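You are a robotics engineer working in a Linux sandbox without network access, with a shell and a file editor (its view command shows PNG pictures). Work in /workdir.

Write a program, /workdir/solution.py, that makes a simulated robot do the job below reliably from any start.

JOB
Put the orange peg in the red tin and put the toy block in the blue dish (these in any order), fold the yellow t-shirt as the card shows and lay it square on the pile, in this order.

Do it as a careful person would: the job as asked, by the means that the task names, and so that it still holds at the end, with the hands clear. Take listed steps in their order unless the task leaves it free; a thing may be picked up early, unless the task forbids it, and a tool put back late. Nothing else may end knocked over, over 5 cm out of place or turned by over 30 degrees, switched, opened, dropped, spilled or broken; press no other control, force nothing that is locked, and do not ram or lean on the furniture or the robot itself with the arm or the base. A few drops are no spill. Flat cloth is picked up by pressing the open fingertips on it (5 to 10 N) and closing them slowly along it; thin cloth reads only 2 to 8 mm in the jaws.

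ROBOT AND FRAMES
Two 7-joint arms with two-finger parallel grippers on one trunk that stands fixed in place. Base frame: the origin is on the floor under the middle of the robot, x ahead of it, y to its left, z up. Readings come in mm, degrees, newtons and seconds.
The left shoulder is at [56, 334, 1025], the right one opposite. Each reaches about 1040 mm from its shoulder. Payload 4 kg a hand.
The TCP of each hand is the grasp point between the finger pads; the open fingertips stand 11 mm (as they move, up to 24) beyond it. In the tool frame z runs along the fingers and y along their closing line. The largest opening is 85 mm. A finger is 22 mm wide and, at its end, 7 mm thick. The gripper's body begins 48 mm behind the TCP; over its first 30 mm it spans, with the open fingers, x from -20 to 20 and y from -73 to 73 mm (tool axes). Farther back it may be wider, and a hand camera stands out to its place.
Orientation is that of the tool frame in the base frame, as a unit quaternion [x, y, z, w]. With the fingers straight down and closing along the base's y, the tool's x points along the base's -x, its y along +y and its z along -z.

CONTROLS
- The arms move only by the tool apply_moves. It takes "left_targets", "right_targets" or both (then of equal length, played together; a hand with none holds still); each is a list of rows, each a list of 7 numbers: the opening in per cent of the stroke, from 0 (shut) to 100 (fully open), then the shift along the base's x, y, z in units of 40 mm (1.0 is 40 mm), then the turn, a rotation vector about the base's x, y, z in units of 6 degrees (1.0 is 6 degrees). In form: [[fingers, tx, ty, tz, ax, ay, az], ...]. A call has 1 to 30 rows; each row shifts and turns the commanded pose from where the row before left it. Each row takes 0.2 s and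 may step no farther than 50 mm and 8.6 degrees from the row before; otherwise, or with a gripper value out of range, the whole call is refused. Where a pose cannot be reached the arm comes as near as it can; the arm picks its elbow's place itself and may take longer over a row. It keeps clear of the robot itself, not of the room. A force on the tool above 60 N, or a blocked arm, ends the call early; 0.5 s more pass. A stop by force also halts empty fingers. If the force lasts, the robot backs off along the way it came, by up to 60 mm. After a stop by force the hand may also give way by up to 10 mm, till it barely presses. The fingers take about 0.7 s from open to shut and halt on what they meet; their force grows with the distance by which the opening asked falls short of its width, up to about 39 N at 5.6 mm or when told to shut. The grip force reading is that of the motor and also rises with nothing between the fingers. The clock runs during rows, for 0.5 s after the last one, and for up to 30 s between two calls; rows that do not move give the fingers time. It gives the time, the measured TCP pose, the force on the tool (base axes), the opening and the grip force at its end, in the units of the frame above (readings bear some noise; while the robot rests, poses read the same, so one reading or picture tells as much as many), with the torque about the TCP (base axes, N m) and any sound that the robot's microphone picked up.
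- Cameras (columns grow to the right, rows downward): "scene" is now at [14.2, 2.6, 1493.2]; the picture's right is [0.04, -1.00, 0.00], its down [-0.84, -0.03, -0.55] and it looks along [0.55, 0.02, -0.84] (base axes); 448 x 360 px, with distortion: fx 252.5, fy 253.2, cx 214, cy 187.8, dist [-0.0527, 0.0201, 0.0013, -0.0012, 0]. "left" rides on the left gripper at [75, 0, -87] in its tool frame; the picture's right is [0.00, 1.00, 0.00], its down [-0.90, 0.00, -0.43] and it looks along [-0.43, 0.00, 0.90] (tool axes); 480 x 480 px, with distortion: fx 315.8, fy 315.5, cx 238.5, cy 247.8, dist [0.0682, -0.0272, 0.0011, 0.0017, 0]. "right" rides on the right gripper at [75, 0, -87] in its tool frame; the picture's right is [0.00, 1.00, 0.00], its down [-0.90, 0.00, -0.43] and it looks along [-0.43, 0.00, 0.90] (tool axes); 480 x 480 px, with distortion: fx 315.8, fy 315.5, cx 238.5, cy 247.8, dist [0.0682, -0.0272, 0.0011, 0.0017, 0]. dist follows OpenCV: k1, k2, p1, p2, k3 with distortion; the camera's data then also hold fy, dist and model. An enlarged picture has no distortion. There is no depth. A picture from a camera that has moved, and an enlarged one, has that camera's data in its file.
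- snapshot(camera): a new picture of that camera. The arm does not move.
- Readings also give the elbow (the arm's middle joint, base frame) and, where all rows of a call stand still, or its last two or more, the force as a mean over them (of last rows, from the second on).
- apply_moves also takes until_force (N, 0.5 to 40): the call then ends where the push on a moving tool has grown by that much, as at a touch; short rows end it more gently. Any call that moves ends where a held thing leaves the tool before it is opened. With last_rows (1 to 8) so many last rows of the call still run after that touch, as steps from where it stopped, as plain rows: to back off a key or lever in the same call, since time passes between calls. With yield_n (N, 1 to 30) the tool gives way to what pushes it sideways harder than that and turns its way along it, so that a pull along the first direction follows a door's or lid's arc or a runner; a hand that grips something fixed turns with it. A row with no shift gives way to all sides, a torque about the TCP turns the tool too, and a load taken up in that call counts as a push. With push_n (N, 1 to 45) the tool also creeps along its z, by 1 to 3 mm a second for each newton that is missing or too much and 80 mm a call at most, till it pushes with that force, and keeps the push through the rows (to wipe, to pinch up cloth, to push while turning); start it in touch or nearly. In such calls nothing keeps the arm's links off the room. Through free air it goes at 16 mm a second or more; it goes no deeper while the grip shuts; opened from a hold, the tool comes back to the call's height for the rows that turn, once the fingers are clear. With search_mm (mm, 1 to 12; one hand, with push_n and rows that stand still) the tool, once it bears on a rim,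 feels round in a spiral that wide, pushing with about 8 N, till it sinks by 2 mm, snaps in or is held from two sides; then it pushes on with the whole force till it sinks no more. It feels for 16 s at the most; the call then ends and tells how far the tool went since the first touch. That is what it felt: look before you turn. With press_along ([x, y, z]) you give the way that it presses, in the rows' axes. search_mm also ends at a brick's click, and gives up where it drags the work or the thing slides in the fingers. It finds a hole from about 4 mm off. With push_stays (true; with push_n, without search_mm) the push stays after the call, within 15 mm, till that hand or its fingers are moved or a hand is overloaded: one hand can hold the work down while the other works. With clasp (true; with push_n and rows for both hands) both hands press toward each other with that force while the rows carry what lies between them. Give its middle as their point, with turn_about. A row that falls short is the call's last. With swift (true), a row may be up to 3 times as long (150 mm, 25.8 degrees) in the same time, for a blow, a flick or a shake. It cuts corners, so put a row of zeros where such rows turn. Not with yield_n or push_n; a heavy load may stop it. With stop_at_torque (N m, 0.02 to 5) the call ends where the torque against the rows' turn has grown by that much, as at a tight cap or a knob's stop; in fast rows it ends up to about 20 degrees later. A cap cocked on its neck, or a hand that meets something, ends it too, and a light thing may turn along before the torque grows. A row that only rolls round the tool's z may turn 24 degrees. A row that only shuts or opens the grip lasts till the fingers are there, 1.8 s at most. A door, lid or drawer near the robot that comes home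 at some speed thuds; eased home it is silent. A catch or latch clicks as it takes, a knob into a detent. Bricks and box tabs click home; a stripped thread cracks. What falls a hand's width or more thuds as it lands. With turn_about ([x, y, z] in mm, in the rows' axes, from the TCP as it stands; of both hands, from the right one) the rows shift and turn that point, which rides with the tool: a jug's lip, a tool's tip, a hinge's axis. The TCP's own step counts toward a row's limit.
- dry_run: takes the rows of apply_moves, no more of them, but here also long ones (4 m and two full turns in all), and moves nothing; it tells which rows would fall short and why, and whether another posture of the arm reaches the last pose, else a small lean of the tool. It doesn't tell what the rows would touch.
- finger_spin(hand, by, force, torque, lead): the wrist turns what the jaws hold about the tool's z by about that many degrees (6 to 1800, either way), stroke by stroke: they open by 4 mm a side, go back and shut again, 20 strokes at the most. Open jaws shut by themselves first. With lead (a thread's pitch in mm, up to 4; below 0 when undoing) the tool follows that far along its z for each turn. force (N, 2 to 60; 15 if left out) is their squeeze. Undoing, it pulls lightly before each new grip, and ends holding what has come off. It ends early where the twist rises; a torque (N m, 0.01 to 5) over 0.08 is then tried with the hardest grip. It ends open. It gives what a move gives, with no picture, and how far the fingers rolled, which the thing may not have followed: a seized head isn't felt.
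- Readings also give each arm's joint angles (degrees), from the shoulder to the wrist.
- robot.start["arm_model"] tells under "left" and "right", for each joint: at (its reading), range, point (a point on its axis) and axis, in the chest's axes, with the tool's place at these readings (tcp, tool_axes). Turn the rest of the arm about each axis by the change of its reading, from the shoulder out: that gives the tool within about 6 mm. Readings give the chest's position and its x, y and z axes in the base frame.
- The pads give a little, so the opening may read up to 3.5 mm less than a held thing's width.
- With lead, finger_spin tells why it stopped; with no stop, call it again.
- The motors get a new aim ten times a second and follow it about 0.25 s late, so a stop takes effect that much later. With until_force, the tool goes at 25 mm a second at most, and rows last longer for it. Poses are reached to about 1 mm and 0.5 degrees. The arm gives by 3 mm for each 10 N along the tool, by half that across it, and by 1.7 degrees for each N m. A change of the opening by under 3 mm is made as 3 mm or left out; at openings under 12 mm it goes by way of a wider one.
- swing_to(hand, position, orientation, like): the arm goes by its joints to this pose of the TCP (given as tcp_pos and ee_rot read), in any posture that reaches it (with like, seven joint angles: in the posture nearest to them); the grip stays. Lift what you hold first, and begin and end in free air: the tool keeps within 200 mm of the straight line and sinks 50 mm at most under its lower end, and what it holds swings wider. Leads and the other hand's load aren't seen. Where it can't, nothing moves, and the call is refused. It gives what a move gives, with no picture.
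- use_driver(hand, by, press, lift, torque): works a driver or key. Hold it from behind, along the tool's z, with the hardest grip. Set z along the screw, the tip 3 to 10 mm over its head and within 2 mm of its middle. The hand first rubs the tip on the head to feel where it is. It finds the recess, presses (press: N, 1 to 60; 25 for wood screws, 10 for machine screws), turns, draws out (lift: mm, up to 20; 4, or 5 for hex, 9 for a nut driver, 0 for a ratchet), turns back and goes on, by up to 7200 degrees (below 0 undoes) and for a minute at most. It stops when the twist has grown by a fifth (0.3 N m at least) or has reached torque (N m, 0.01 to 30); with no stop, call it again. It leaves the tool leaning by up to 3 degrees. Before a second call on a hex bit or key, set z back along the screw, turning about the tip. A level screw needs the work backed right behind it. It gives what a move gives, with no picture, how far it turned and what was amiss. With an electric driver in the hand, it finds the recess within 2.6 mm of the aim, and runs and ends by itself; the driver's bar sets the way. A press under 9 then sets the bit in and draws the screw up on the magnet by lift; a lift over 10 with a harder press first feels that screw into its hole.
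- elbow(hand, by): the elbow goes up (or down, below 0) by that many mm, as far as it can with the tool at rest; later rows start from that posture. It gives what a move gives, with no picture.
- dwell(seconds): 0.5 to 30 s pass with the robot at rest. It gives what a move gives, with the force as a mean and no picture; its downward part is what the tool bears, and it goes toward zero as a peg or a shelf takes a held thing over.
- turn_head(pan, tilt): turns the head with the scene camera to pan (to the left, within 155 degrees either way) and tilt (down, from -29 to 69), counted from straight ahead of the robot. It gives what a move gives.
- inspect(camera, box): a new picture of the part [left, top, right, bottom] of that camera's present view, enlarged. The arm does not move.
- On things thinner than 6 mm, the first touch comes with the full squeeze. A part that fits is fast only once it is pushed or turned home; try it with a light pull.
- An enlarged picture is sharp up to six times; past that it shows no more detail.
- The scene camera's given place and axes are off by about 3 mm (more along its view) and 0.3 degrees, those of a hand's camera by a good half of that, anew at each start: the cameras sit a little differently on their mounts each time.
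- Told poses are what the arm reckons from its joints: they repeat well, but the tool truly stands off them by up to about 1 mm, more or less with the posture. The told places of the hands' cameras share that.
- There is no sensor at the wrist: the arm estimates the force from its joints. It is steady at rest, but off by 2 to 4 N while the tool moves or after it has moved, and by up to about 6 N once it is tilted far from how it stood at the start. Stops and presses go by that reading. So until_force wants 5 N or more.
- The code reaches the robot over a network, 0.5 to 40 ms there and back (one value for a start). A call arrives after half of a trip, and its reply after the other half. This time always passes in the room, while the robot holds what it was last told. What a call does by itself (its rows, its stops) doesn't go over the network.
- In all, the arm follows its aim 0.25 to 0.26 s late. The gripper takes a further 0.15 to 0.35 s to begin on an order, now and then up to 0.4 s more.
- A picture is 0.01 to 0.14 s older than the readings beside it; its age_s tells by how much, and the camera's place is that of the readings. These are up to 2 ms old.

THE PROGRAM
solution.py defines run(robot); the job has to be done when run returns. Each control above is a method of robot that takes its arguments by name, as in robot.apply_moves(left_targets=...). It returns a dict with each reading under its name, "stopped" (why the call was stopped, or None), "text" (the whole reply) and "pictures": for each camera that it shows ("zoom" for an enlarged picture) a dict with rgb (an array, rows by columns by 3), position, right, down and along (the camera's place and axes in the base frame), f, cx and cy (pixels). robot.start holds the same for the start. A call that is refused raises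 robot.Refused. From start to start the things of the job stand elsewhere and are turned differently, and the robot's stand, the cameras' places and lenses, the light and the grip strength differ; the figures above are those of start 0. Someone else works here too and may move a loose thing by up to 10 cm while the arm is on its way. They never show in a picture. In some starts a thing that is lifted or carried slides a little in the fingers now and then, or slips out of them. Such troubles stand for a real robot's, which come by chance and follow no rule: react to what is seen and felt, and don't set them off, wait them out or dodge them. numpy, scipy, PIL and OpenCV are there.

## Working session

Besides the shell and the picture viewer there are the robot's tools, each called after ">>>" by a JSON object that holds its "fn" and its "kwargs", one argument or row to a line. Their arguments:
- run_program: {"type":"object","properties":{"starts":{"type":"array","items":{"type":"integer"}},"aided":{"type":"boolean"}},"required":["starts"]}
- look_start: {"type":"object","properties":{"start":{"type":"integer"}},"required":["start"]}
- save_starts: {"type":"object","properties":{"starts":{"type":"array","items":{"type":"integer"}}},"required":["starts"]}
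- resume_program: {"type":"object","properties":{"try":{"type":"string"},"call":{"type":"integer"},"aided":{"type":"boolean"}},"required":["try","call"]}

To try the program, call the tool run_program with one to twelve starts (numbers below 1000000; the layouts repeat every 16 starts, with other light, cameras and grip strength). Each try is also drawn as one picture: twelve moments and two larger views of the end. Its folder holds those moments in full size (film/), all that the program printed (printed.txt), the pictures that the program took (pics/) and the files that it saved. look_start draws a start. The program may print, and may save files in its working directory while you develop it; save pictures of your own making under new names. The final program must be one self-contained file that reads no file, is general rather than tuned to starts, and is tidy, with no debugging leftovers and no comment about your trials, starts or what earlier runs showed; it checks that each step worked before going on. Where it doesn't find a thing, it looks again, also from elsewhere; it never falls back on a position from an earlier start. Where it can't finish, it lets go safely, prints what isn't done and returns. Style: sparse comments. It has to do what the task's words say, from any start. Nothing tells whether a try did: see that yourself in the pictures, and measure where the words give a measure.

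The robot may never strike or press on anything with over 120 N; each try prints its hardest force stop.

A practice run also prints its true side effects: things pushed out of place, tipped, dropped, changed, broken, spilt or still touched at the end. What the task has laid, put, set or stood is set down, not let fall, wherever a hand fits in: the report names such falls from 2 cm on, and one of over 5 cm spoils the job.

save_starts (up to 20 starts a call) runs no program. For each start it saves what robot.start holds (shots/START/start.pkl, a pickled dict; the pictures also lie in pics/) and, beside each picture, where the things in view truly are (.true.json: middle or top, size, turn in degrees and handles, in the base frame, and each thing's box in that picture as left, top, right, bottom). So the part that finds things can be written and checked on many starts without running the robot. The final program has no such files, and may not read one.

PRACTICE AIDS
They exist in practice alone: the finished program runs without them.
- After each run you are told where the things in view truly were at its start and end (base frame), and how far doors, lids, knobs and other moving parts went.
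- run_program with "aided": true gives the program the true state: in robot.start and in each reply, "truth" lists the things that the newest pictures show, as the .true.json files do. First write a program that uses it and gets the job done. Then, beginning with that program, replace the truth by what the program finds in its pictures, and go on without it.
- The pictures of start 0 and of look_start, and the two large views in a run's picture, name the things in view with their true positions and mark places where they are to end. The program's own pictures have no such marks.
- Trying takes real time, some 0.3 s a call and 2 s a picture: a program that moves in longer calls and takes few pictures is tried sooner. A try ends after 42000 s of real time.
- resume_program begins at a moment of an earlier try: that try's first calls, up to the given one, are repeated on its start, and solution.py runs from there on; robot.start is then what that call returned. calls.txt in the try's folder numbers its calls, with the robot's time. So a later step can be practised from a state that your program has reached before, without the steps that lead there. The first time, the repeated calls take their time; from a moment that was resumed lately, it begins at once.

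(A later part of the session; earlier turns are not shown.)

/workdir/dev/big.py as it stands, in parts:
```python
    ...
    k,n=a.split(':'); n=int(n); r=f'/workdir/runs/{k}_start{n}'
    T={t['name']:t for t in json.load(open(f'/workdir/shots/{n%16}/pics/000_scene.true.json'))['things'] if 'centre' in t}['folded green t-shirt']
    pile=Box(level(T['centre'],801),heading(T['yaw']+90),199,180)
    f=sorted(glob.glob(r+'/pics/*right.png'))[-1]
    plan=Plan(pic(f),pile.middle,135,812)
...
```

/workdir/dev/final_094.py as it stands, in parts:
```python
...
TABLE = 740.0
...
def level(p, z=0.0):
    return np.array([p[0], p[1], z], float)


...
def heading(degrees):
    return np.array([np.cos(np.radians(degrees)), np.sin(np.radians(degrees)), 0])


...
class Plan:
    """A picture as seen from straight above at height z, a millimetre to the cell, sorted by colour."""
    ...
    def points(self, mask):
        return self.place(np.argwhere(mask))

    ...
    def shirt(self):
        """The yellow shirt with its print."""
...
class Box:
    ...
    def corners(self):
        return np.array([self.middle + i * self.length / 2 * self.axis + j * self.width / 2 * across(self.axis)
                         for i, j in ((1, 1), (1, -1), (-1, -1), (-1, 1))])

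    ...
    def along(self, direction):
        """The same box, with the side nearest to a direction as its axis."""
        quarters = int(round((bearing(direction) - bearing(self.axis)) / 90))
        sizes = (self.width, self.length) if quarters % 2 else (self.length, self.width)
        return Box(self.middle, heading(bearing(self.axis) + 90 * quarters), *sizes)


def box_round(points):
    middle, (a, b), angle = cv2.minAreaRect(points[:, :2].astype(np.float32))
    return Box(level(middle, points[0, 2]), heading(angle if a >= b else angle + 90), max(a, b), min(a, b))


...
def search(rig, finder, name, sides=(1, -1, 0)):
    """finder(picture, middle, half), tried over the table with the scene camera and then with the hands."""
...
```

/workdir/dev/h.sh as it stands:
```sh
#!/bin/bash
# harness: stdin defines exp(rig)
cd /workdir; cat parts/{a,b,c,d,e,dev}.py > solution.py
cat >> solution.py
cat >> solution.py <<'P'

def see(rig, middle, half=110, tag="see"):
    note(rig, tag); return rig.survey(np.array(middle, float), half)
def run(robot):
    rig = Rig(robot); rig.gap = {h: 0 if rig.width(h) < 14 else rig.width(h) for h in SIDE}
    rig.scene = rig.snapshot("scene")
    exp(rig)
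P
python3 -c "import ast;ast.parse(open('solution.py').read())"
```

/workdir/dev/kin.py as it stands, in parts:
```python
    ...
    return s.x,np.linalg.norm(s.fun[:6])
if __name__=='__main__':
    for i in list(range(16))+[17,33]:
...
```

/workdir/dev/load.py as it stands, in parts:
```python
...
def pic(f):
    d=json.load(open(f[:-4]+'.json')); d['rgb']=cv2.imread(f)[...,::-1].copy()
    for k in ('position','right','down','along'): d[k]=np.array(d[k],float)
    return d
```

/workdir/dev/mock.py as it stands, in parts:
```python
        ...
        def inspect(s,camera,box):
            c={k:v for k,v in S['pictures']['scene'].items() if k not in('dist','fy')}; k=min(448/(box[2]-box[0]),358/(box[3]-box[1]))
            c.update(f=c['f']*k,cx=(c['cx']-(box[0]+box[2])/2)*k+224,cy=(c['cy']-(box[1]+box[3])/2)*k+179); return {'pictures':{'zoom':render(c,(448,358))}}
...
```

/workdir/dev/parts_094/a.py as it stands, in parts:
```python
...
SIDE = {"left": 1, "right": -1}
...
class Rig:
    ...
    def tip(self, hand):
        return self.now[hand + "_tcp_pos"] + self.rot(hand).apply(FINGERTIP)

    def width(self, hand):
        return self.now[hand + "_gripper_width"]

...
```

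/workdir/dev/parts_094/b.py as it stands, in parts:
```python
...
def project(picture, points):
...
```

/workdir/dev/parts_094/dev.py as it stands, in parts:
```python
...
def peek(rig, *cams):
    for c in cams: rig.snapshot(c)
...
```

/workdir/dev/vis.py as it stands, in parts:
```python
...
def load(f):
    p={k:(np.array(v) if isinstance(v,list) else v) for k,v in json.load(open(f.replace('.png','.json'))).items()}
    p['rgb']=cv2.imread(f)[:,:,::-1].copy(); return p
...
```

```bash
cd /workdir && sed -n 860,1248p solution.py
```

```text
    spots = [rig.tip(hand) + p.nib() for hand, p in pinches.items()]
    half = np.linalg.norm(spots[0] - spots[1]) / 2
    drop = np.mean([(spot - p.edge) @ shirt.axis for spot, p in zip(spots, pinches.values())]) + SHOULDER[0] - 16
    near = edge - 30 + COLLAR[0] - drop
    far = near + drop + 55

    def both(x, height, lean=26, tilt=0, wider=5, swing=0):
        while True:
            rots = {hand: attitude(heading(-side * (90 + swing)), lean, tilt) for hand, side in SIDE.items()}
            poses = {hand: ([x, lane + SIDE[hand] * (half + wider), TABLE + height] + rot.apply([10, 0, 0]), rot)
                     for hand, rot in rots.items()}
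            if tilt > 60 or max(stretch(hand, *poses[hand]) for hand in SIDE) < REACH:
                return poses
            tilt += 1

    if carry(rig, [{hand: (rig.tip(hand) - 15 * X + 55 * Z, None) for hand in SIDE}, both(min(far - 105, 680), 235),
                   both(far - 40, drop + 30), both(far, drop + 30)], 35):
        rig.now = rig.robot.dwell(seconds=1.5)
        # Dragging the hem spreads its corners; the last swing of the jaws tips the collar toward the robot.
        carry(rig, [both(far - 10, drop), both(far - 70, drop - 25), both(far - 130, drop - 60),
                    both(far - 205, drop - 130, 20), both(near + 65, 66, 14, 0, 9), both(near + 15, 18, 8, 5, 9),
                    both(near + 5, 9, 8, 10, 9, 5), both(near + 2, 8, 8, 18, 9, 24)], 49)
    if not rig.holds(*SIDE):
        set_everything_down(rig)
        return
    let_go(rig, {hand: heading(180 - side * 45) for hand, side in SIDE.items()}, 40, 14)
    rig.shift({hand: 60 * X + 60 * Z for hand in SIDE})


def brush_collar(rig, shirt):
    paths = {}
    for hand, side in SIDE.items():
        rot = attitude(-shirt.out(side), 36)
        line = level(shirt.hem, TABLE) + 48 * shirt.out(side) + rot.apply([11, 0, 0])
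        paths[hand] = [(line + along * shirt.axis + height * Z, rot)
                       for along, height in ((215, 30), (220, 7), (272, 7), (295, 25), (330, 45))]
    brush(rig, paths)


def brush_sleeve(rig, shirt, hand):
    start, tip = (level(shirt.at(point, SIDE[hand]), TABLE) for point in ((255, 95), CUFF_TOP))
    rot = attitude(sideways(unit(tip - start), X))
    brush(rig, {hand: [(start + k * (tip - start) + height * Z, rot)
                       for k, height in ((0, 30), (0.05, 12), (0.5, 10), (1, 10), (1.1, 45))]})


def beside(plan, shirt, side):
    """The cloth's points in the shirt's own measures: from the hem, and out to one side."""
    return (plan.points(plan.shirt()) - shirt.hem) @ np.stack([shirt.axis, shirt.out(side)], 1)


def cuff_pinch(shirt, side, sleeve):
    """A pinch near the tip of a sleeve that lies beside the shirt."""
    tip, low = (sleeve[np.argmax(sleeve @ way)] for way in ((0.28, 0.96), (-0.5, 0.87)))
    way = unit(CUFF_LOW - CUFF_TOP + 2 * (low - tip))
    edge = tip + way * (21 if sleeve[:, 1].max() > CUFF_TOP[1] - 25 else 12)
    axes = np.stack([shirt.axis, shirt.out(side)])
    return Pinch(shirt.hem + edge @ axes, sideways(way @ axes, axes[1]), way @ axes, 0, depth=21)


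def tuck(rig, hand, place, out, bulge):
    """Roll a fold that stands out from its place back in."""
    p = Pinch(place, out, sideways(out, X), 0, 0)
    spots = [level(place + aside * out, TABLE + height) for aside, height in
             ((bulge + 22, 30), (bulge + 20, 5), (7, 6), (-15, 13), (-40, 19), (-45, 45))]
    brush(rig, {hand: [p.reaching(hand, *spots).pose(spot) for spot in spots]})


def fold_side(rig, shirt, hand, half):
    """Fold one side in, first near the hem and then by the cuff."""
    side, out, middle = SIDE[hand], shirt.out(SIDE[hand]), shirt.at((200, 0))
    line, error, flat = shirt.hem + half * out, np.zeros(3), None
    for _ in range(6):
        own = beside(scene_plan(rig, middle), shirt, side)
        sleeve, seam = own[own[:, 0] > 170], own[np.abs(own[:, 0] - 45) < 8, 1]
        if not (len(sleeve) and len(seam)):
            raise Trouble("the t-shirt no longer lies open")
        flat = flat or cuff_pinch(shirt, side, sleeve)
        if seam.max() > half + 38:
            seen = shirt.hem + 45 * shirt.axis + seam.max() * out
            p = Pinch(seen, out, sideways(out, X), 0, depth=27)
            q = p.mirrored(line, out, tilt=10)
            p.lean = max(p.reaching(hand, p.spot() + Z * 40).lean,
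                         q.reaching(hand, q.spot() + 15 * q.out + Z * 20).lean)
            if take(rig, {hand: p}):
                error = p.edge - seen
                q = p.mirrored(line + error - 5 * out, out, tilt=10)
                carry(rig, arch(rig, {hand: p}, {hand: q}, 10))
                let_go(rig, {hand: q.out}, 12, slack=22)
        elif sleeve[:, 1].max() > half + 40:
            p = cuff_pinch(shirt, side, sleeve)
            p.edge = p.edge + error
            if take(rig, {hand: p}):
                q = replace(flat, edge=flat.edge + error).mirrored(line + error + 2 * out, out, depth=p.depth)
                carry(rig, arch(rig, {hand: p}, {hand: q}, 10 if side > 0 else 15))
                let_go(rig, {hand: q.out}, 10, slack=22)
        else:
            return
    raise Trouble("a side of the t-shirt could not be folded in")


def straighten_side(rig, shirt, hand, half):
    """Tuck a folded side in at its middle, and then wherever it bulges."""
    out, along, bulge = shirt.out(SIDE[hand]), 130, 20
    for _ in range(4):
        tuck(rig, hand, shirt.hem + along * shirt.axis + half * out, out, bulge)
        own = beside(scene_plan(rig, shirt.at((200, 0))), shirt, SIDE[hand])
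        own = own[own[:, 0] < 320]
        bulge = own[:, 1].max(initial=0) - half
        if bulge < 9:
            return
        along = max(20, np.median(own[own[:, 1] > half + bulge - 2, 0]))
    if bulge > 25:
        raise Trouble("a side of the t-shirt does not stay folded")


def end_pinches(box, cloth, end, band, apart, slant, **style):
    """Two pinches on one end (1 far, -1 near) of the folded shirt."""
    pinches = {}
    for hand, side in SIDE.items():
        way, aside = box.axis * end, across(box.axis) * side
        own = (cloth - box.middle) @ np.stack([way, aside], 1)
        ends = np.concatenate([half[half[:, 0] > half[:, 0].max() - band, 1]
                               for half in (own[own[:, 1] > 0], own[own[:, 1] < 0])])
        v = (ends.min() + ends.max()) / 2 + min(apart, box.width - 45) / 2
        u = own[np.abs(own[:, 1] - v + 6) < 12, 0].max(initial=0)
        out = way * np.cos(np.radians(slant)) + aside * np.sin(np.radians(slant))
        p = Pinch(box.middle + u * way + v * aside, out, sideways(out, -aside), **style)
        p.edge = p.edge + p.depth * (out @ aside) * aside
        pinches[hand] = p
    return pinches


def collar_end(rig, near, axis):
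    """The middle between the collar's tips, as the hands see it from just above."""
    axes, ends = np.stack([axis, across(axis)]), []
    for hand in SIDE:
        plan = Plan(rig.snapshot(hand), near, 110)
        patches = [plan.points(blob) for blob in blobs(plan.mask("shirt"), 2)]
        if sum(map(len, patches)) > 1000:
            own = np.concatenate(patches) @ axes.T
            first = np.sort(own[:, 0])[15]
            tips = own[own[:, 0] < first + 20, 1]
            ends.append([first, (tips.min() + tips.max()) / 2] @ axes)
    return np.mean(ends, 0) if ends else near


def fold_hem(rig, box, cloth, edge):
    """Draw the collar on to the table and bring the hem up to it."""
    spine = level(np.linalg.eigh(np.cov(cloth[:, :2].T))[1][:, 1])
    box = replace(box, axis=spine * np.sign(spine[0]))
    for slant in range(8, 52, 2):
        pinches = end_pinches(box, cloth, 1, band=50, apart=130, slant=slant, lean=38, depth=26, tilt=3, thickness=6)
        if all(stretch(hand, *p.pose(p.spot() + p.out * 18 + Z * 45)) < REACH for hand, p in pinches.items()):
            break
    if not take(rig, pinches, aim=False, wanted=2):
        return
    hem = np.mean([p.edge for p in pinches.values()], 0)
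    collar = hem - box.axis * (COLLAR[0] - 7)
    draw = box.axis * max(0, edge + 42 - collar[0])
    ends = {}
    for hand, p in pinches.items():
        ends[hand] = q = p.mirrored((hem + collar + HEM_TO_COLLAR_TIPS * box.axis) / 2, box.axis, tilt=10)
        q.edge = q.edge + draw + across(box.axis) * SIDE[hand]
    drawn = {hand: (rig.tip(hand) + draw + Z * 10, turn(-Y, draw[0] / 4) * rig.rot(hand)) for hand in SIDE}
    if carry(rig, [drawn], 15) and carry(rig, arch(rig, pinches, ends, 34, 0.98)):
        miss, aside = collar_end(rig, collar + draw, box.axis) - collar - draw, across(box.axis)
        rest = np.clip(miss @ box.axis, -20, 20) * box.axis + np.clip(0.7 * miss @ aside, -11, 11) * aside
        rig.shift({hand: rest - Z * 14 for hand in SIDE}, 10)
        let_go(rig, {hand: q.out for hand, q in ends.items()}, 22)
    else:
        set_everything_down(rig)


def layer_dropped(rig, axis):
    """True if cloth droops on the near side of the raised hands."""
    middle = (rig.tip("left") + rig.tip("right")) / 2
    plan = Plan(rig.survey(middle - 50 * axis, 130), middle, 130, middle[2])
    cloth = plan.points(morph(plan.mask("shirt"), cv2.MORPH_OPEN, 2))
    return np.count_nonzero((middle - cloth) @ axis > 35) > 700


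def fold_overhang(rig, pile):
    """How far the shirt's fold stands out over the pile's near edge."""
    near = pile.middle - pile.axis * pile.length / 2
    plan = Plan(rig.survey(near, 120), near, 120, near[2] + 3)
    return edge_offset(plan, plan.shirt(), near, -pile.axis, 70, 55) or 0


def drape(rig, pile, poses, radius):
    """Lay the hanging shirt over the pile's near edge, draw it on and brush its collar end forward."""
    # It is laid short at first, because cloth can be drawn on but not pushed back.
    carry(rig, [poses(radius * np.sin(a) - 25 * np.cos(a), radius * np.cos(a) + 12 * np.sin(a), 30 * np.sin(a))
                for a in np.linspace(0, np.pi / 2, 9)])
    forward = radius
    for _ in range(6):
        over = fold_overhang(rig, pile)
        if over <= 0:
            break
        forward = min(forward + max(over + 2, 6), radius + 55)
        carry(rig, [poses(forward, 12, 30)], 8)
    carry(rig, [poses(forward, 12, 10)])
    rig.jaws({hand: 3 * rig.width(hand) + 10 for hand in SIDE})
    for _ in range(5):
        forward += 11
        rig.move({hand: [pose] for hand, pose in poses(forward, 12, 10).items()})
        if fold_overhang(rig, pile) < -10:
            break
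    rig.move({hand: [pose] for hand, pose in poses(forward + 10, 62, 0).items()}, 18)
    rig.shake(*SIDE)


def turn_on_to_pile(rig, box, cloth, pile, edge, tilt):
    """Hang the folded shirt by its shoulders and lay it on the pile, away from the robot; False if it stayed."""
    # The longer the folded shirt, the farther back its hem lies, and the pinch has to take that too.
    depth = np.clip(box.length - 147, 54, 70)
    pinches = end_pinches(box, cloth, -1, band=5, apart=92, slant=3, lean=36, depth=depth, tilt=tilt, thickness=8)
    for p in pinches.values():
        overhang = max(0, edge + 18 - p.edge[0])
        p.edge, p.depth = p.edge - overhang * p.out, max(30, p.depth - overhang)
    if not take(rig, pinches, aim=False, newtons=8):
        return False
    grips = {hand: rig.tip(hand) + p.nib() - box.middle for hand, p in pinches.items()}
    drop = box.length / 2 - np.mean([grip @ box.axis for grip in grips.values()])
    fold, top = box.middle + box.axis * box.length / 2, pile.middle[2]
    near = pile.middle - pile.axis * pile.length / 2

    def both(base, axis, forward, z, k, trail=0):
        """The hands `forward` of the fold's place `base`, k of the way through their turn, the fingers trailing."""
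        poses = {}
        for hand, p in pinches.items():
            facing = heading(bearing(axis) - SIDE[hand] * (93 - 11 * k))
            aside = grips[hand] @ across(box.axis) + SIDE[hand] * 3 * k
            spot = level(base + forward * axis + aside * across(axis), z)
            q = replace(p, facing=facing, out=sideways(facing, -axis), tilt=p.tilt * max(0, 1 - 1.5 * k) - trail)
            q = q.reaching(hand, spot + Z * 8)
            if q.lean > 46 and trail > 0:
                return both(base, axis, forward, z, k, trail - 2)
            poses[hand] = q.pose(spot)
        return poses

    def raised(degrees):
        a = np.radians(degrees)
        return both(fold, box.axis, -drop * np.cos(a), TABLE + 5 + 0.95 * drop * np.sin(a), degrees / 180)

    def on_pile(forward, height, trail):
        return both(near, pile.axis, forward, top + height, 1, trail)

    if not carry(rig, [raised(15), raised(30)]) or layer_dropped(rig, box.axis):
        back = [raised(15), both(fold, box.axis, 8 - drop, TABLE + 14, 0)]
        rig.go({hand: [pose[hand] for pose in back] for hand in SIDE}, 20)
        let_go(rig, {hand: p.out for hand, p in pinches.items()}, 30)
        return False
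    carry(rig, [raised(50), raised(75), both(fold, box.axis, -30, top + drop + 25, 0.7), on_pile(-25, drop + 25, 0)])
    if not rig.holds(*SIDE):
        raise Trouble("the folded t-shirt slipped from the fingers")
    drape(rig, pile, on_pile, drop - 34)
    return True


def shirt_on_pile(rig, pile):
    """The shirt's points and box in the pile's axes, and its overhang: near and right, then far and left."""
    rig.park()
    plan = plan_from_above(rig, pile.middle, pile.middle[2] + 10, 380)
    cloth, red = plan.points(plan.shirt()), plan.points(plan.mask("red"))
    if len(cloth) < 10000 or np.count_nonzero(pile.distance(red) == 0) < 800:
        raise Trouble("the t-shirt does not lie front up on the pile")
    own = (cloth - pile.middle) @ np.stack([pile.axis, across(pile.axis), Z], 1)
    over = np.array([-own.min(0), own.max(0)])[:, :2] - (pile.length / 2, pile.width / 2)
    return own, box_round(own).along(X), over


def pat(rig, pile, own, side, short):
    """Push what hangs over one side of the pile back on to it, stopping `short` of its edge."""
    out, beyond = side * across(pile.axis), side * own[:, 1] - pile.width / 2
    along = np.clip(np.median(own[beyond > beyond.max() - 4, 0]), -45, 45)
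    place = pile.middle + along * pile.axis + pile.width / 2 * out
    clear, rot = beyond.max() + 27, attitude(across(pile.axis))
    steps = (clear, 40), (clear, -10), (22, -10), (16, 0), (short, 1), (short + 12, 3), (clear, 50)
    brush(rig, {"right": [(place + aside * out + height * Z, rot) for aside, height in steps]}, 55)


def finish_on_pile(rig, pile):
    """Stroke the shirt smooth, pat it square with the pile, and check its size, edges and shape."""
    own, box, over = shirt_on_pile(rig, pile)
    for outward in (16 if box.width < pile.width + 12 else 6, 3, 3):
        ahead = np.clip(8 + (over[0, 0] - over[1, 0]) / 2, 0, 22)
        forward = {hand: ahead + side * np.clip(1.5 * bearing(box.axis), -13, 13) for hand, side in SIDE.items()}
        stroke(rig, pile.middle + 15 * pile.axis + 19 * Z, pile.axis, forward, outward)
        own, box, over = shirt_on_pile(rig, pile)
        if over[0, 0] - over[1, 0] < 14 and abs(bearing(box.axis)) < 6:
            break
    for _ in range(3):
        right, left = over[:, 1]
        if max(right, left) < 9 or abs(left - right) < 5:
            break
        pat(rig, pile, own, np.sign(left - right), np.clip((right + left) / 2 - 8, 0, 8))
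        own, box, over = shirt_on_pile(rig, pile)
    off = np.abs([*over, over.sum(0)]).max()
    if off > 25:
        raise Trouble(f"the t-shirt lies on the pile, but its size or an edge is {off:.0f} mm off")
    if over.max() > 15:
        raise Trouble(f"the t-shirt lies on the pile, but it sticks out by {over.max():.0f} mm")
    if len(own) < 0.83 * box.length * box.width:
        raise Trouble("the t-shirt lies on the pile, but it is not square")


def fold_shirt(rig):
    pile = measure_pile(rig)
    align_scene(rig, pile)
    tin = search_for(rig, TIN, 1)
    shirt = spread_shirt(rig, np.array([630, 40, TABLE]))
    edge = table_edge(rig.survey(shirt.hem, 250), shirt.hem)
    lane = max(pile.corners()[:, 1].max() + CUFF_TOP[1] + 28, min(0, tin.corners()[:, 1].min() - CUFF_TOP[1] - 15))
    middle = np.array([edge + 190, lane, TABLE])
    for _ in range(3):
        if shirt.face_up:
            turn_face_down(rig, shirt, lane, edge)
            shirt = spread_shirt(rig, middle)
    if shirt.face_up:
        raise Trouble("the t-shirt could not be turned face down")
    for hand in 2 * list(SIDE):
        if hand in shirt.flipped_sleeves:
            brush_sleeve(rig, shirt, hand)
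            shirt = spread_shirt(rig, middle)
    if shirt.collar_fallen():
        brush_collar(rig, shirt)
        shirt = spread_shirt(rig, middle)
    if shirt.collar_fallen():
        raise Trouble("the collar could not be laid flat")

    for step in (fold_side, straighten_side):
        for hand in SIDE:
            step(rig, shirt, hand, pile.width / 2 - FOLD_BULGE)

    box, cloth = outline_from_above(rig, shirt.at((200, 0)), TABLE + 6)
    for _ in range(3):
        if box.length > 260:
            fold_hem(rig, box, cloth, edge)
            box, cloth = outline_from_above(rig, middle - 60 * X, TABLE + 8)
    if not 180 < box.length <= 260:
        raise Trouble("the hem could not be brought up to the collar")

    pile = measure_pile(rig)
    for tilt in (15, 20, 24):
        if turn_on_to_pile(rig, box, cloth, pile, edge, tilt):
            finish_on_pile(rig, pile)
            return
        box, cloth = outline_from_above(rig, box.middle, TABLE + 8)
    raise Trouble("the folded t-shirt could not be lifted")


# The job

def set_everything_down(rig):
    """Lower whatever the hands hold until it rests, and open them."""
    full = [hand for hand in SIDE if rig.holds(hand)]
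    if full:
        rig.shift({hand: X * max(0, NEAREST + 80 - rig.tip(hand)[0]) for hand in full})
        rig.move({hand: [(level(rig.tip(hand), TABLE + 8), None)] for hand in full}, 10, until_force=8)
        rig.jaws({hand: min(rig.width(hand) + 20, 85) for hand in full}, 3)
        rig.shift({hand: Z * 80 for hand in full})
        rig.shake(*full)


def get_ready(rig):
    rig.now = rig.robot.turn_head(pan=0, tilt=50)
    rig.scene = rig.snapshot("scene")
    for hand in SIDE:
        rig.unwind(hand)


def attempt(rig, name, step, *arguments):
    """Do a step; if it fails, say so and let go."""
    try:
        step(rig, *arguments)
    except (Trouble, rig.robot.Refused) as trouble:
        print(f"Not done: {name} ({trouble}).")
        with suppress(Trouble, rig.robot.Refused):
            set_everything_down(rig)


def run(robot):
    rig = Rig(robot)
    attempt(rig, "bringing the arms to rest", get_ready)
    attempt(rig, "putting the peg in the tin", stow, PEG, TIN, 1)
    attempt(rig, "putting the block in the dish", stow, BLOCK, DISH, -1)
    attempt(rig, "folding the t-shirt on to the pile", fold_shirt)
    attempt(rig, "taking the hands clear", Rig.park)
```

```bash
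cd /workdir && cat parts/dev.py && cat dev/load.py && cat dev/story.py dev/pk.py | head -70 && tail -75 runs/094_start160/calls.txt | cut -c1-170
```

```text
import time
np.set_printoptions(precision=2, suppress=True)
T0 = time.time()
def setup(robot):
    k = PICK(robot) % len(VARIANTS)
    globals().update(VARIANTS[k]); open("log.txt", "a").write(f"variant {k} \n")
def PICK(robot):
    return int(round(robot.start["pictures"]["left"]["f"] * 10 + robot.start["pictures"]["scene"]["f"] * 10))
def note(rig, tag):
    n = rig.now; i = lambda v: [int(round(x)) for x in v]
    open("log.txt", "a").write(" ".join([f"{tag} t={n['t']} rt={time.time()-T0:.0f}", "STOP " + str(n["stopped"])[:100] if n["stopped"] else ""]
        + [f"| {h[0]} {i(rig.tip(h))} F{i(rig.force(h))} w{rig.width(h)}" for h in SIDE if np.linalg.norm(rig.tip(h)-rest_pose(h)[0])>15]) + "\n")
def peek(rig, *cams):
    for c in cams: rig.snapshot(c)
_send = Rig.send
def _logged(self, rows, **o):
    ok = _send(self, rows, **o)
    if (not ok and "until_force" not in o) or "heard" in self.now["text"] or "sound" in self.now["text"]:
        note(self, "!! " + " / ".join(l[:160] for l in self.now["text"].splitlines() if any(w in l for w in ("short", "sound", "heard", "slid", "reach"))) + " q" + str([[int(a) for a in self.now[h+"_joint angles"]] for h in rows]))
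    return ok
Rig.send = _logged
import sys,json,cv2,numpy as np,glob
sys.path.insert(0,'/workdir')
def pic(f):
    d=json.load(open(f[:-4]+'.json')); d['rgb']=cv2.imread(f)[...,::-1].copy()
    for k in ('position','right','down','along'): d[k]=np.array(d[k],float)
    return d
import sys,re; sys.path[:0]=['/workdir/dev','/workdir']
from load import *
from solution import *
# usage: story.py RUN starts...: every picture of the shirt on the table, as plans
rows=[]
for s in sys.argv[2:]:
    r=f'/workdir/runs/{sys.argv[1]}_start{s}'; row=[]
    for f in sorted(glob.glob(r+'/pics/*.png')):
        p=pic(f)
        if int(f.split('/')[-1][:3])<90 or not ('zoom' in f or ('right' in f and p['position'][2]>1020)): continue
        plan=Plan(p,np.array([600,20,0.]),260); m=plan.shirt()
        if m.sum()<22000: continue
        c=plan.points(m).mean(0); im=Plan(p,np.array([590,c[1],0]),215).rgb[::-1,::-1,::-1][:,45:-45].copy()
        im=cv2.resize(cv2.convertScaleAbs(im,alpha=min(2,225/max(1,np.percentile(im[...,2],97)))),(173,219),interpolation=cv2.INTER_AREA)
        cv2.putText(im,s+' '+f.split('/')[-1][:5],(4,14),0,.45,(255,0,255),1); row.append(im)
    while len(row)%9: row.append(row[0]*0)
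    rows+=[np.hstack(row[i:i+9]) for i in range(0,len(row),9)]
cv2.imwrite('/tmp/a.png',np.vstack(rows))
import sys,glob,cv2,numpy as np
# usage: pk.py cols size RUNDIR:n,n,n ...
cols,S=int(sys.argv[1]),int(sys.argv[2]); ims=[]
for a in sys.argv[3:]:
    r,ns=a.split(':')
    for n in ns.split(','):
        f=glob.glob(f'/workdir/runs/{r}/pics/{int(n):03d}_*.png')[0]; im=cv2.imread(f)
        im=cv2.convertScaleAbs(im,alpha=min(2,225/max(1,np.percentile(im[...,2],97))))
        k=S/max(im.shape[:2]); im=cv2.resize(im,None,fx=k,fy=k,interpolation=cv2.INTER_AREA)
        im=cv2.copyMakeBorder(im,0,S-im.shape[0],0,S-im.shape[1],0); cv2.putText(im,r.split('start')[-1]+':'+n,(4,14),0,0.5,(255,0,255),2); ims.append(im)
while len(ims)%cols: ims.append(ims[0]*0)
cv2.imwrite('/tmp/a.png',np.vstack([np.hstack(ims[i:i+cols]) for i in range(0,len(ims),cols)]))
152 238.5 s apply_moves
153 243.0 s apply_moves
154 243.1 s inspect
155 247.1 s apply_moves
156 247.1 s snapshot
157 250.8 s apply_moves
158 251.9 s apply_moves
159 253.3 s apply_moves
160 254.9 s apply_moves
161 256.2 s apply_moves
162 258.1 s apply_moves
163 259.4 s apply_moves
164 260.9 s apply_moves
165 266.4 s apply_moves
166 266.4 s snapshot
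167 266.5 s snapshot
168 267.6 s apply_moves
169 269.5 s apply_moves
170 271.0 s apply_moves
171 272.9 s apply_moves
172 276.6 s apply_moves
173 278.6 s apply_moves
174 278.6 s snapshot
175 282.2 s apply_moves
176 282.3 s inspect
177 285.2 s apply_moves
178 285.3 s snapshot
179 287.0 s apply_moves
180 287.0 s snapshot
181 289.5 s apply_moves
182 290.2 s apply_moves
183 293.9 s swing_to
184 297.8 s apply_moves
185 299.2 s apply_moves
186 300.5 s apply_moves
187 301.8 s apply_moves
188 303.1 s apply_moves
189 305.7 s apply_moves
190 306.4 s apply_moves
191 307.7 s apply_moves
192 307.8 s inspect
193 313.6 s apply_moves
194 316.4 s apply_moves
195 316.4 s inspect
196 317.4 s apply_moves
197 317.4 s inspect
198 318.4 s apply_moves
199 318.4 s inspect
200 319.6 s apply_moves
201 322.4 s apply_moves
202 323.2 s apply_moves
203 323.2 s inspect
204 324.0 s apply_moves
205 324.0 s inspect
206 324.9 s apply_moves
207 324.9 s inspect
208 325.7 s apply_moves
209 325.8 s inspect
210 326.7 s apply_moves
211 326.7 s inspect
212 327.9 s apply_moves
213 329.8 s apply_moves
214 334.5 s apply_moves
215 337.8 s apply_moves
216 337.9 s snapshot
217 339.1 s apply_moves
218 343.8 s apply_moves
219 344.9 s apply_moves
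220 346.6 s apply_moves
221 348.4 s apply_moves
222 349.2 s apply_moves
223 353.9 s apply_moves
224 357.3 s apply_moves
225 357.3 s snapshot
226 360.8 s apply_moves
```

```bash
cd /workdir && cat > dev/four.py <<'E'
import sys,re; sys.path[:0]=['/workdir/dev','/workdir']
from load import *
from final_094 import *
# usage: four.py RUN:START|RUN ...: per start a column: packet on the table (mirrored as it will lie), first and last picture on the pile
def true_pile(n):
    T={t['name']:t for t in json.load(open(f'/workdir/shots/{n%16}/pics/000_scene.true.json'))['things'] if 'centre' in t}['folded green t-shirt']
    return Box(level(T['centre'],801),heading(T['yaw']+90),199,180).along(X)
def tile(plan,label,pile=None,S=250,flip=False):
    im=np.ascontiguousarray(plan.rgb[...,::-1]); im=cv2.convertScaleAbs(im,alpha=min(2,225/max(1,np.percentile(im[...,2],97))))
    if pile is not None: cv2.polylines(im,[np.int32((pile.corners()[:,:2]-plan.corner)[:,::-1])],True,(255,0,0),1)
    im=im[::-1,::-1]
    if flip: im=im[::-1]
    im=cv2.resize(im,(S,S),interpolation=cv2.INTER_AREA); cv2.putText(im,label,(4,14),0,0.5,(255,0,255),2); return im
def dirs(args):
    for a in args:
        if ':' in a:
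            k,ns=a.split(':')
            for n in ns.split(','): yield from sorted(glob.glob(f'/workdir/runs/{k}_*start{n}'))+sorted(glob.glob(f'/workdir/runs/{k}_*start{n}_*'))
        else: yield from sorted(glob.glob(f'/workdir/runs/{a}_*'),key=lambda r:int(re.search(r'start(\d+)',r)[1]))
def stages(r):
    n=int(re.search(r'start(\d+)',r)[1]); pile=true_pile(n); packet=None; on=[]
    for f in sorted(glob.glob(r+'/pics/*right.png'))[-10:]:
        p=pic(f)
        if p['position'][2]<1020: continue
        plan=Plan(p,pile.middle,135,812)
        if plan.shirt().sum()>20000: on.append((f,plan)); continue
        if abs(p['position'][1]-pile.middle[1])<120: continue
        plan=Plan(p,level(p['position']),280,TABLE+8); c=plan.points(plan.shirt())
        if len(c)>20000 and box_round(c).length<260: packet=(f,Plan(p,box_round(c).middle,135,TABLE+8))
    return n,pile,packet,on
if __name__=='__main__':
    cols=[]
    for r in dirs(sys.argv[1:]):
        n,pile,packet,on=stages(r); k=r.split('/')[-1][:3]
        if not on: continue
        blank=np.zeros((250,250,3),np.uint8)
        cols.append(np.vstack([tile(packet[1],f'{k}:{n} {packet[0][-13:-10]}',flip=True) if packet else blank,tile(on[0][1],on[0][0][-13:-10],pile),tile(on[-1][1],on[-1][0][-13:-10],pile)]))
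    cv2.imwrite('/tmp/a.png',np.hstack(cols))
E
python3 dev/four.py 094:160,159,158,156,155,163 && cp /tmp/a.png /tmp/b.png && python3 dev/four.py 094:152,153,154,157,162,193
```

```text
(no output)
```

View /tmp/b.png

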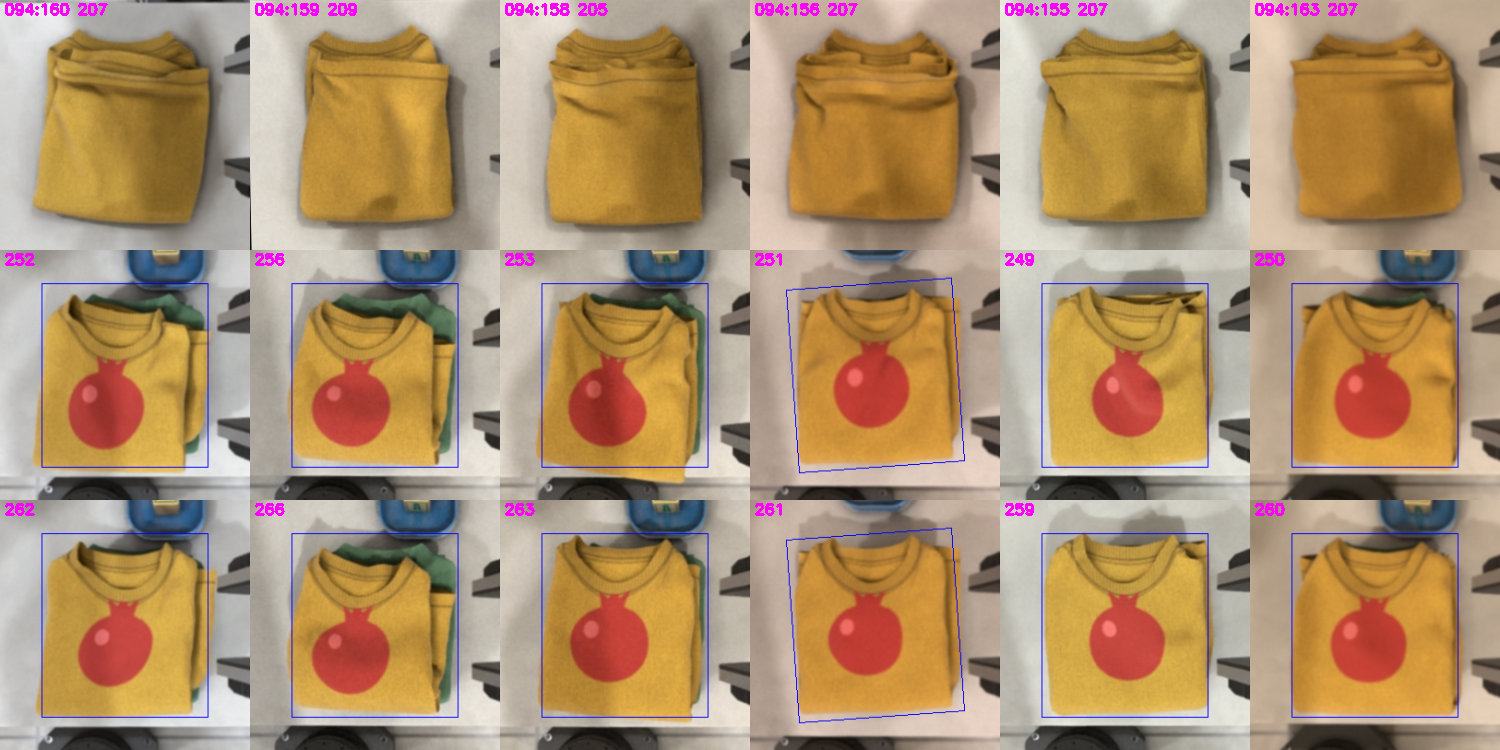

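View /tmp/a.png

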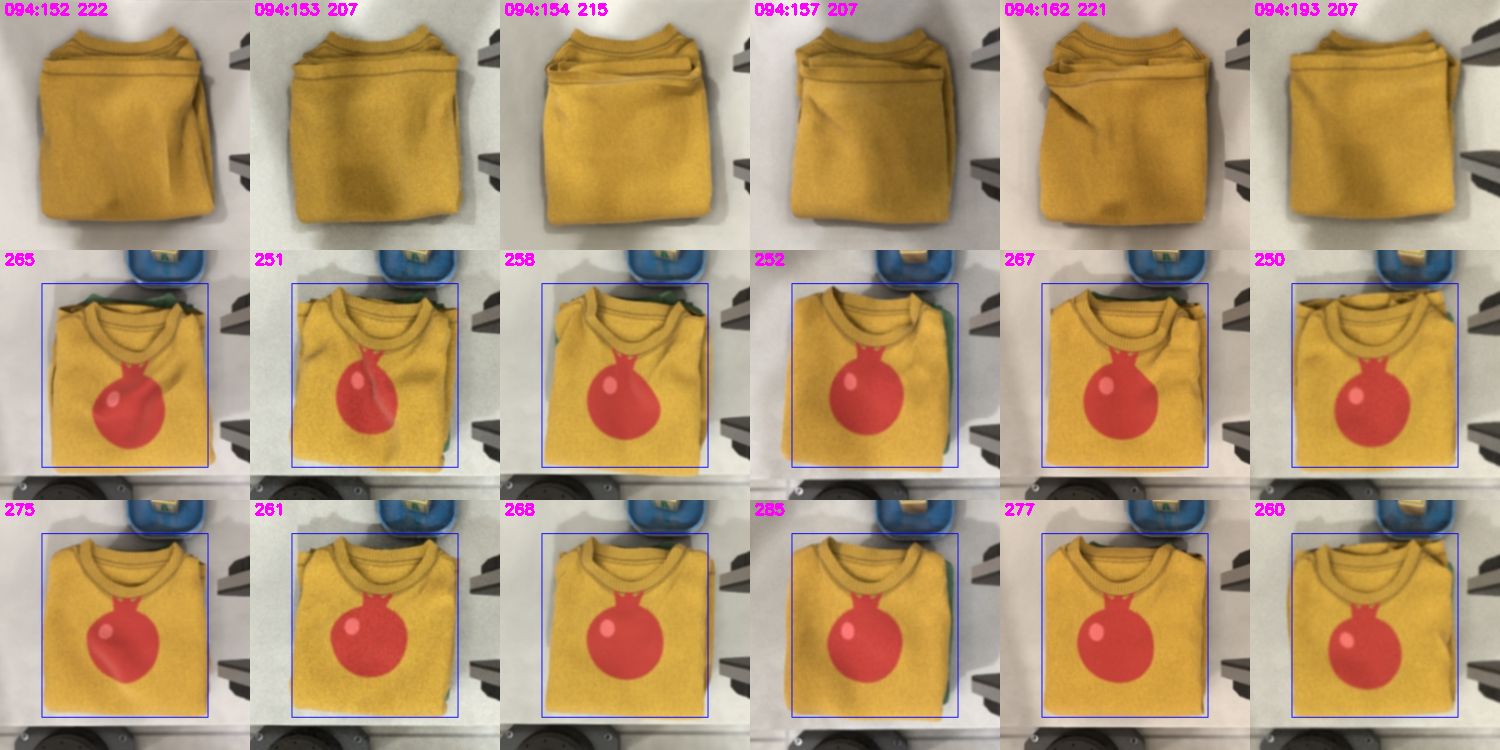

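```bash
cd /workdir && for s in 160 159 154; do ls runs/094_start$s/pics | grep png | tail -22 | tr '\n' ' '; echo; done; ls runs/094_start159/film; tail -62 runs/094_start159/calls.txt | tr '\n' ';'
```

```text
159_right.png 170_zoom.png 177_zoom.png 184_zoom.png 187_right.png 198_left.png 199_right.png 207_right.png 209_zoom.png 211_right.png 213_right.png 226_zoom.png 230_zoom.png 232_zoom.png 234_zoom.png 238_zoom.png 240_zoom.png 242_zoom.png 244_zoom.png 246_zoom.png 252_right.png 262_right.png 
145_right.png 156_zoom.png 161_right.png 172_zoom.png 179_zoom.png 186_zoom.png 189_right.png 200_left.png 201_right.png 209_right.png 211_zoom.png 213_right.png 215_right.png 226_zoom.png 230_zoom.png 234_zoom.png 236_zoom.png 238_zoom.png 240_zoom.png 246_right.png 256_right.png 266_right.png 
167_right.png 178_zoom.png 185_zoom.png 193_zoom.png 195_right.png 206_left.png 207_right.png 215_right.png 217_zoom.png 219_right.png 221_right.png 232_zoom.png 236_zoom.png 238_zoom.png 240_zoom.png 244_zoom.png 246_zoom.png 248_zoom.png 250_zoom.png 252_zoom.png 258_right.png 268_right.png 
00_0s.png
01_24s.png
02_41s.png
03_65s.png
04_94s.png
05_112s.png
06_143s.png
07_170s.png
08_214s.png
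09_270s.png
10_320s.png
11_390s.png
168 276.2 s snapshot;169 276.3 s snapshot;170 277.3 s apply_moves;171 278.4 s apply_moves;172 279.9 s apply_moves;173 282.0 s apply_moves;174 285.9 s apply_moves;175 287.8 s apply_moves;176 287.8 s snapshot;177 291.3 s apply_moves;178 291.4 s inspect;179 294.4 s apply_moves;180 294.5 s snapshot;181 296.5 s apply_moves;182 296.6 s snapshot;183 298.3 s apply_moves;184 302.5 s apply_moves;185 304.2 s apply_moves;186 305.5 s apply_moves;187 306.9 s apply_moves;188 308.2 s apply_moves;189 310.7 s apply_moves;190 311.9 s apply_moves;191 314.0 s apply_moves;192 314.0 s inspect;193 319.8 s apply_moves;194 323.2 s apply_moves;195 323.2 s inspect;196 324.4 s apply_moves;197 326.6 s apply_moves;198 327.5 s apply_moves;199 327.6 s inspect;200 328.4 s apply_moves;201 328.4 s inspect;202 329.2 s apply_moves;203 329.2 s inspect;204 330.7 s apply_moves;205 330.7 s inspect;206 332.1 s apply_moves;207 334.9 s apply_moves;208 340.5 s apply_moves;209 343.9 s apply_moves;210 343.9 s snapshot;211 345.2 s apply_moves;212 350.9 s apply_moves;213 352.0 s apply_moves;214 353.7 s apply_moves;215 355.8 s apply_moves;216 357.3 s apply_moves;217 362.4 s apply_moves;218 366.5 s apply_moves;219 366.6 s snapshot;220 367.4 s apply_moves;221 372.5 s apply_moves;222 373.7 s apply_moves;223 375.4 s apply_moves;224 376.9 s apply_moves;225 377.6 s apply_moves;226 382.7 s apply_moves;227 386.1 s apply_moves;228 386.1 s snapshot;229 389.6 s apply_moves;
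```

```bash
cd /workdir && python3 dev/pk.py 5 310 094_start160:226,230,234,238,246 094_start159:226,230,234,236,240 094_start154:232,236,240,244,252
```

```text
(no output)
```

View /tmp/a.png

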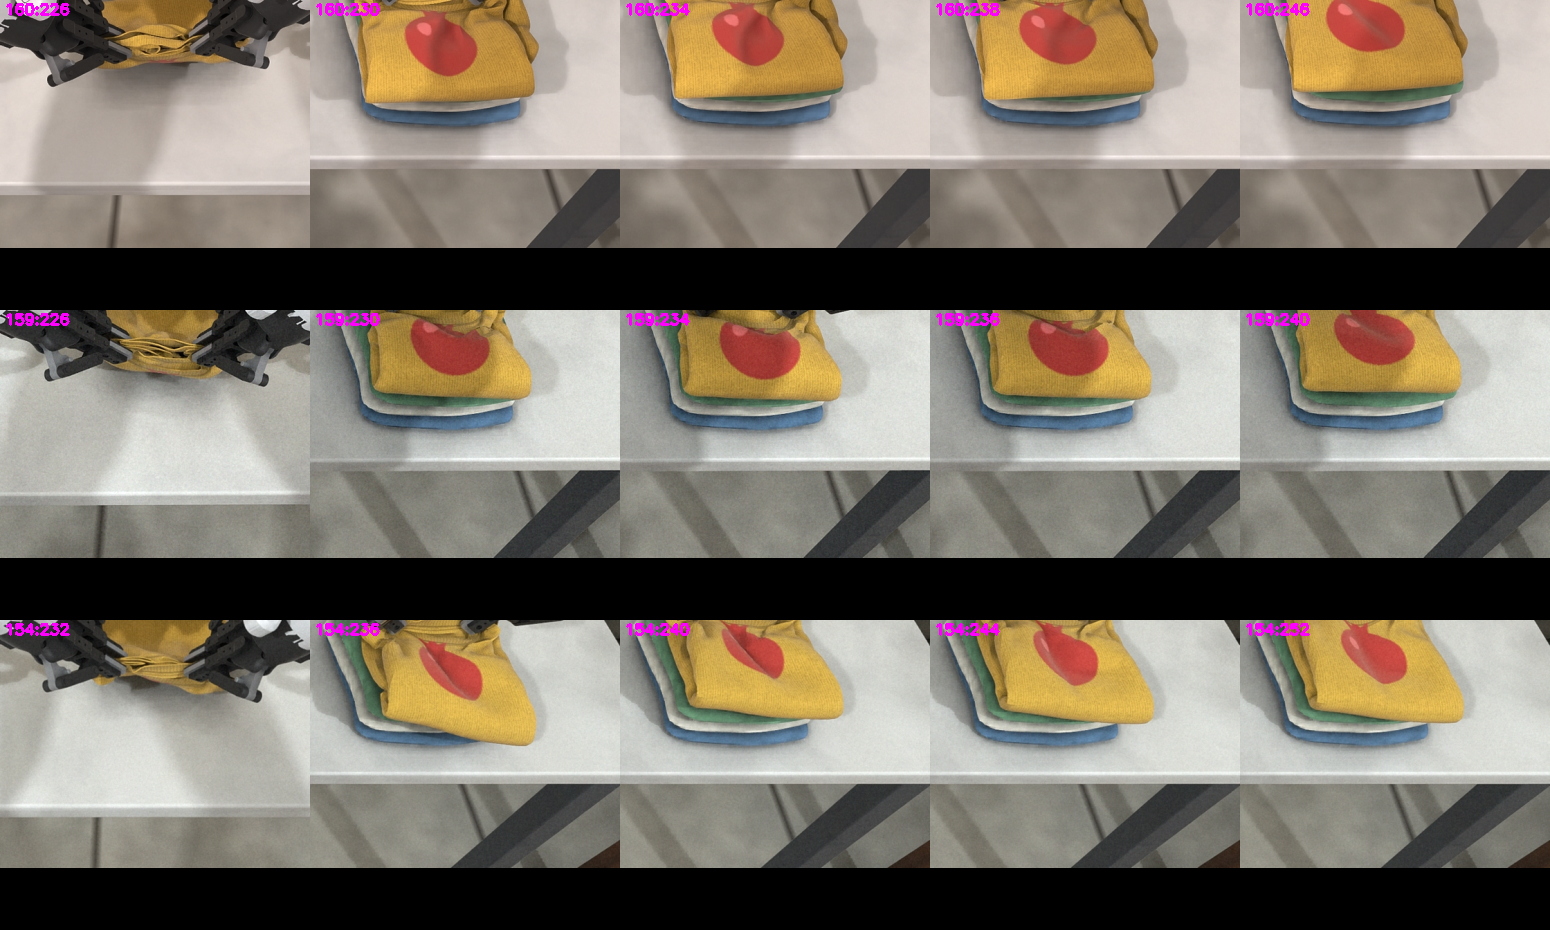

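```bash
cd /workdir && dev/h.sh <<'E'
def exp(rig):
    print([rig.width(h) for h in SIDE], [rig.tip(h).round() for h in SIDE])
    m=(rig.tip("left")+rig.tip("right"))/2
    px=project(rig.scene, m-Z*40)
    rig.robot.inspect(camera="scene", box=[int(v) for v in np.r_[px-45,px+45]])
    peek(rig,"left","right")
E
```

```text
(no output)
```

>>> {"fn": "resume_program", "kwargs": {
  "try": "094_start159",
  "call": 193
}}

```text
start 159: the program ran to its end; ended at 320 s after 4 calls; force stops 0; side effects: kt tee is still touched; picture: runs/095_start159/film.png
truly, at the start (base frame, mm): orange peg middle [517.0, 438.0, 748.0], turned 131.0 degrees; red tin top [655.0, 385.0, 744.0], turned -90.0 degrees; toy block middle [728.0, -273.0, 756.0], turned -43.0 degrees; blue dish top [695.0, -370.0, 744.0], turned -90.0 degrees; yellow t-shirt middle [633.0, 57.0, 742.0], its own corners (two of the hem, then the upper outer ends) [[441.0, 224.0, 742.0], [416.0, -76.0, 742.0], [714.0, -180.0, 743.0], [752.0, 279.0, 743.0]], the middle of its top edge [812.0, 43.0, 742.0], 100% lying open; red tin middle [655.0, 385.0, 760.0], turned -90.0 degrees; folded green t-shirt middle [530.0, -330.0, 791.0], turned -90.0 degrees; folded cream t-shirt middle [532.0, -325.0, 770.0], turned -89.0 degrees; folded blue t-shirt middle [527.0, -331.0, 750.0], turned -91.0 degrees
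truly, at the end (base frame, mm): orange peg middle [659.0, 383.0, 752.0], turned -175.0 degrees; red tin top [655.0, 385.0, 744.0], turned -90.0 degrees; toy block middle [697.0, -370.0, 760.0], turned -93.0 degrees; blue dish top [695.0, -370.0, 744.0], turned -90.0 degrees; yellow t-shirt middle [415.0, -329.0, 907.0], its own corners (two of the hem, then the upper outer ends) [[402.0, -325.0, 978.0], [402.0, -364.0, 981.0], [423.0, -274.0, 923.0], [407.0, -379.0, 914.0]], the middle of its top edge [396.0, -328.0, 985.0], 10% lying open; folded green t-shirt middle [530.0, -330.0, 791.0], turned -90.0 degrees; folded cream t-shirt middle [532.0, -325.0, 770.0], turned -89.0 degrees; folded blue t-shirt middle [527.0, -331.0, 750.0], turned -91.0 degrees; blue dish middle [695.0, -370.0, 750.0], turned -90.0 degrees
[7.3, 6.9] [array([ 404., -288.,  975.]), array([ 403., -368.,  976.])]
```

>>> {"fn": "resume_program", "kwargs": {
  "try": "094_start160",
  "call": 193
}}

```text
start 160: the program ran to its end; ended at 314 s after 4 calls; force stops 0; side effects: kt tee is still touched; picture: runs/096_start160/film.png
truly, at the start (base frame, mm): orange peg middle [529.0, 347.0, 748.0], turned -12.0 degrees; red tin top [655.0, 435.0, 744.0], turned -90.0 degrees; toy block middle [752.0, -198.0, 756.0], turned -147.0 degrees; blue dish top [695.0, -320.0, 744.0], turned -90.0 degrees; yellow t-shirt middle [640.0, 113.0, 742.0], its own corners (two of the hem, then the upper outer ends) [[443.0, 274.0, 742.0], [427.0, -27.0, 742.0], [729.0, -123.0, 743.0], [753.0, 337.0, 743.0]], the middle of its top edge [820.0, 103.0, 742.0], 100% lying open; red tin middle [655.0, 435.0, 760.0], turned -90.0 degrees; folded green t-shirt middle [530.0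, -280.0, 791.0], turned -90.0 degrees; folded cream t-shirt middle [532.0, -275.0, 770.0], turned -89.0 degrees; folded blue t-shirt middle [527.0, -281.0, 750.0], turned -91.0 degrees
truly, at the end (base frame, mm): orange peg middle [657.0, 434.0, 752.0], turned 7.0 degrees; red tin top [655.0, 435.0, 744.0], turned -90.0 degrees; toy block middle [694.0, -321.0, 760.0], turned -178.0 degrees; blue dish top [695.0, -320.0, 744.0], turned -90.0 degrees; yellow t-shirt middle [414.0, -274.0, 907.0], its own corners (two of the hem, then the upper outer ends) [[399.0, -255.0, 982.0], [402.0, -321.0, 984.0], [416.0, -220.0, 925.0], [406.0, -327.0, 919.0]], the middle of its top edge [399.0, -272.0, 981.0], 9% lying open; folded green t-shirt middle [530.0, -280.0, 791.0], turned -90.0 degrees; folded cream t-shirt middle [532.0, -275.0, 770.0], turned -89.0 degrees; folded blue t-shirt middle [527.0, -281.0, 750.0], turned -91.0 degrees; blue dish middle [695.0, -320.0, 750.0], turned -90.0 degrees
[7.1, 6.9] [array([ 406., -230.,  972.]), array([ 405., -309.,  972.])]
```

```bash
cd /workdir && ls runs/095_start159/pics runs/095_start159/film && python3 - <<'E'
import cv2,glob,numpy as np
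rows=[]
for r in ('095_start159','096_start160'):
    row=[]
    for f in sorted(glob.glob(f'/workdir/runs/{r}/pics/*.png'))[-3:]:
        im=cv2.imread(f); im=cv2.convertScaleAbs(im,alpha=min(2,225/max(1,np.percentile(im[...,2],97)))); row.append(cv2.resize(im,(460,460)))
    rows.append(np.hstack(row))
cv2.imwrite('/tmp/a.png',np.vstack(rows))
im=cv2.imread('/workdir/runs/095_start159/film.png'); print(im.shape)
E
cat dev/end.sh
```

```text
runs/095_start159/film:
00_0s.png
01_24s.png
02_47s.png
03_65s.png
04_84s.png
05_112s.png
06_136s.png
07_170s.png
08_201s.png
09_243s.png
10_302s.png
11_320s.png

runs/095_start159/pics:
230_scene.json
230_scene.png
231_zoom.json
231_zoom.png
232_left.json
232_left.png
233_right.json
233_right.png
(1000, 1280, 3)
#!/bin/bash
# usage: end.sh < def finish(rig, pile); resumes with the shirt on the pile
cd /workdir; cat parts/{a,b,c,d,e,dev}.py > solution.py
python3 - >> solution.py <<'P'
import glob,re
print("from numpy import array\nPILES = [")
for s in (61,82,76):
    L=open(f'/workdir/runs/060_start{s}/log.txt').read(); print(re.findall(r'^pile (Box\(.*\)) t=',L,re.M)[-1],',')
print("]")
P
cat >> solution.py
cat >> solution.py <<'P'

def run(robot):
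    rig = Rig(robot)
    rig.scene = rig.snapshot("scene")
    plan = Plan(rig.scene, np.array([530, -330, 0.]), 200, 815); m = plan.points(plan.shirt()).mean(0)
    pile = min(PILES, key=lambda p: np.linalg.norm(p.middle - 8 * X - m))
    note(rig, f"pile {pile}")
    note(rig, f"before {overhangs(rig, pile).round().ravel()}")
    finish(rig, pile)
    note(rig, f"end {overhangs(rig, pile).round().ravel()}")
P
```

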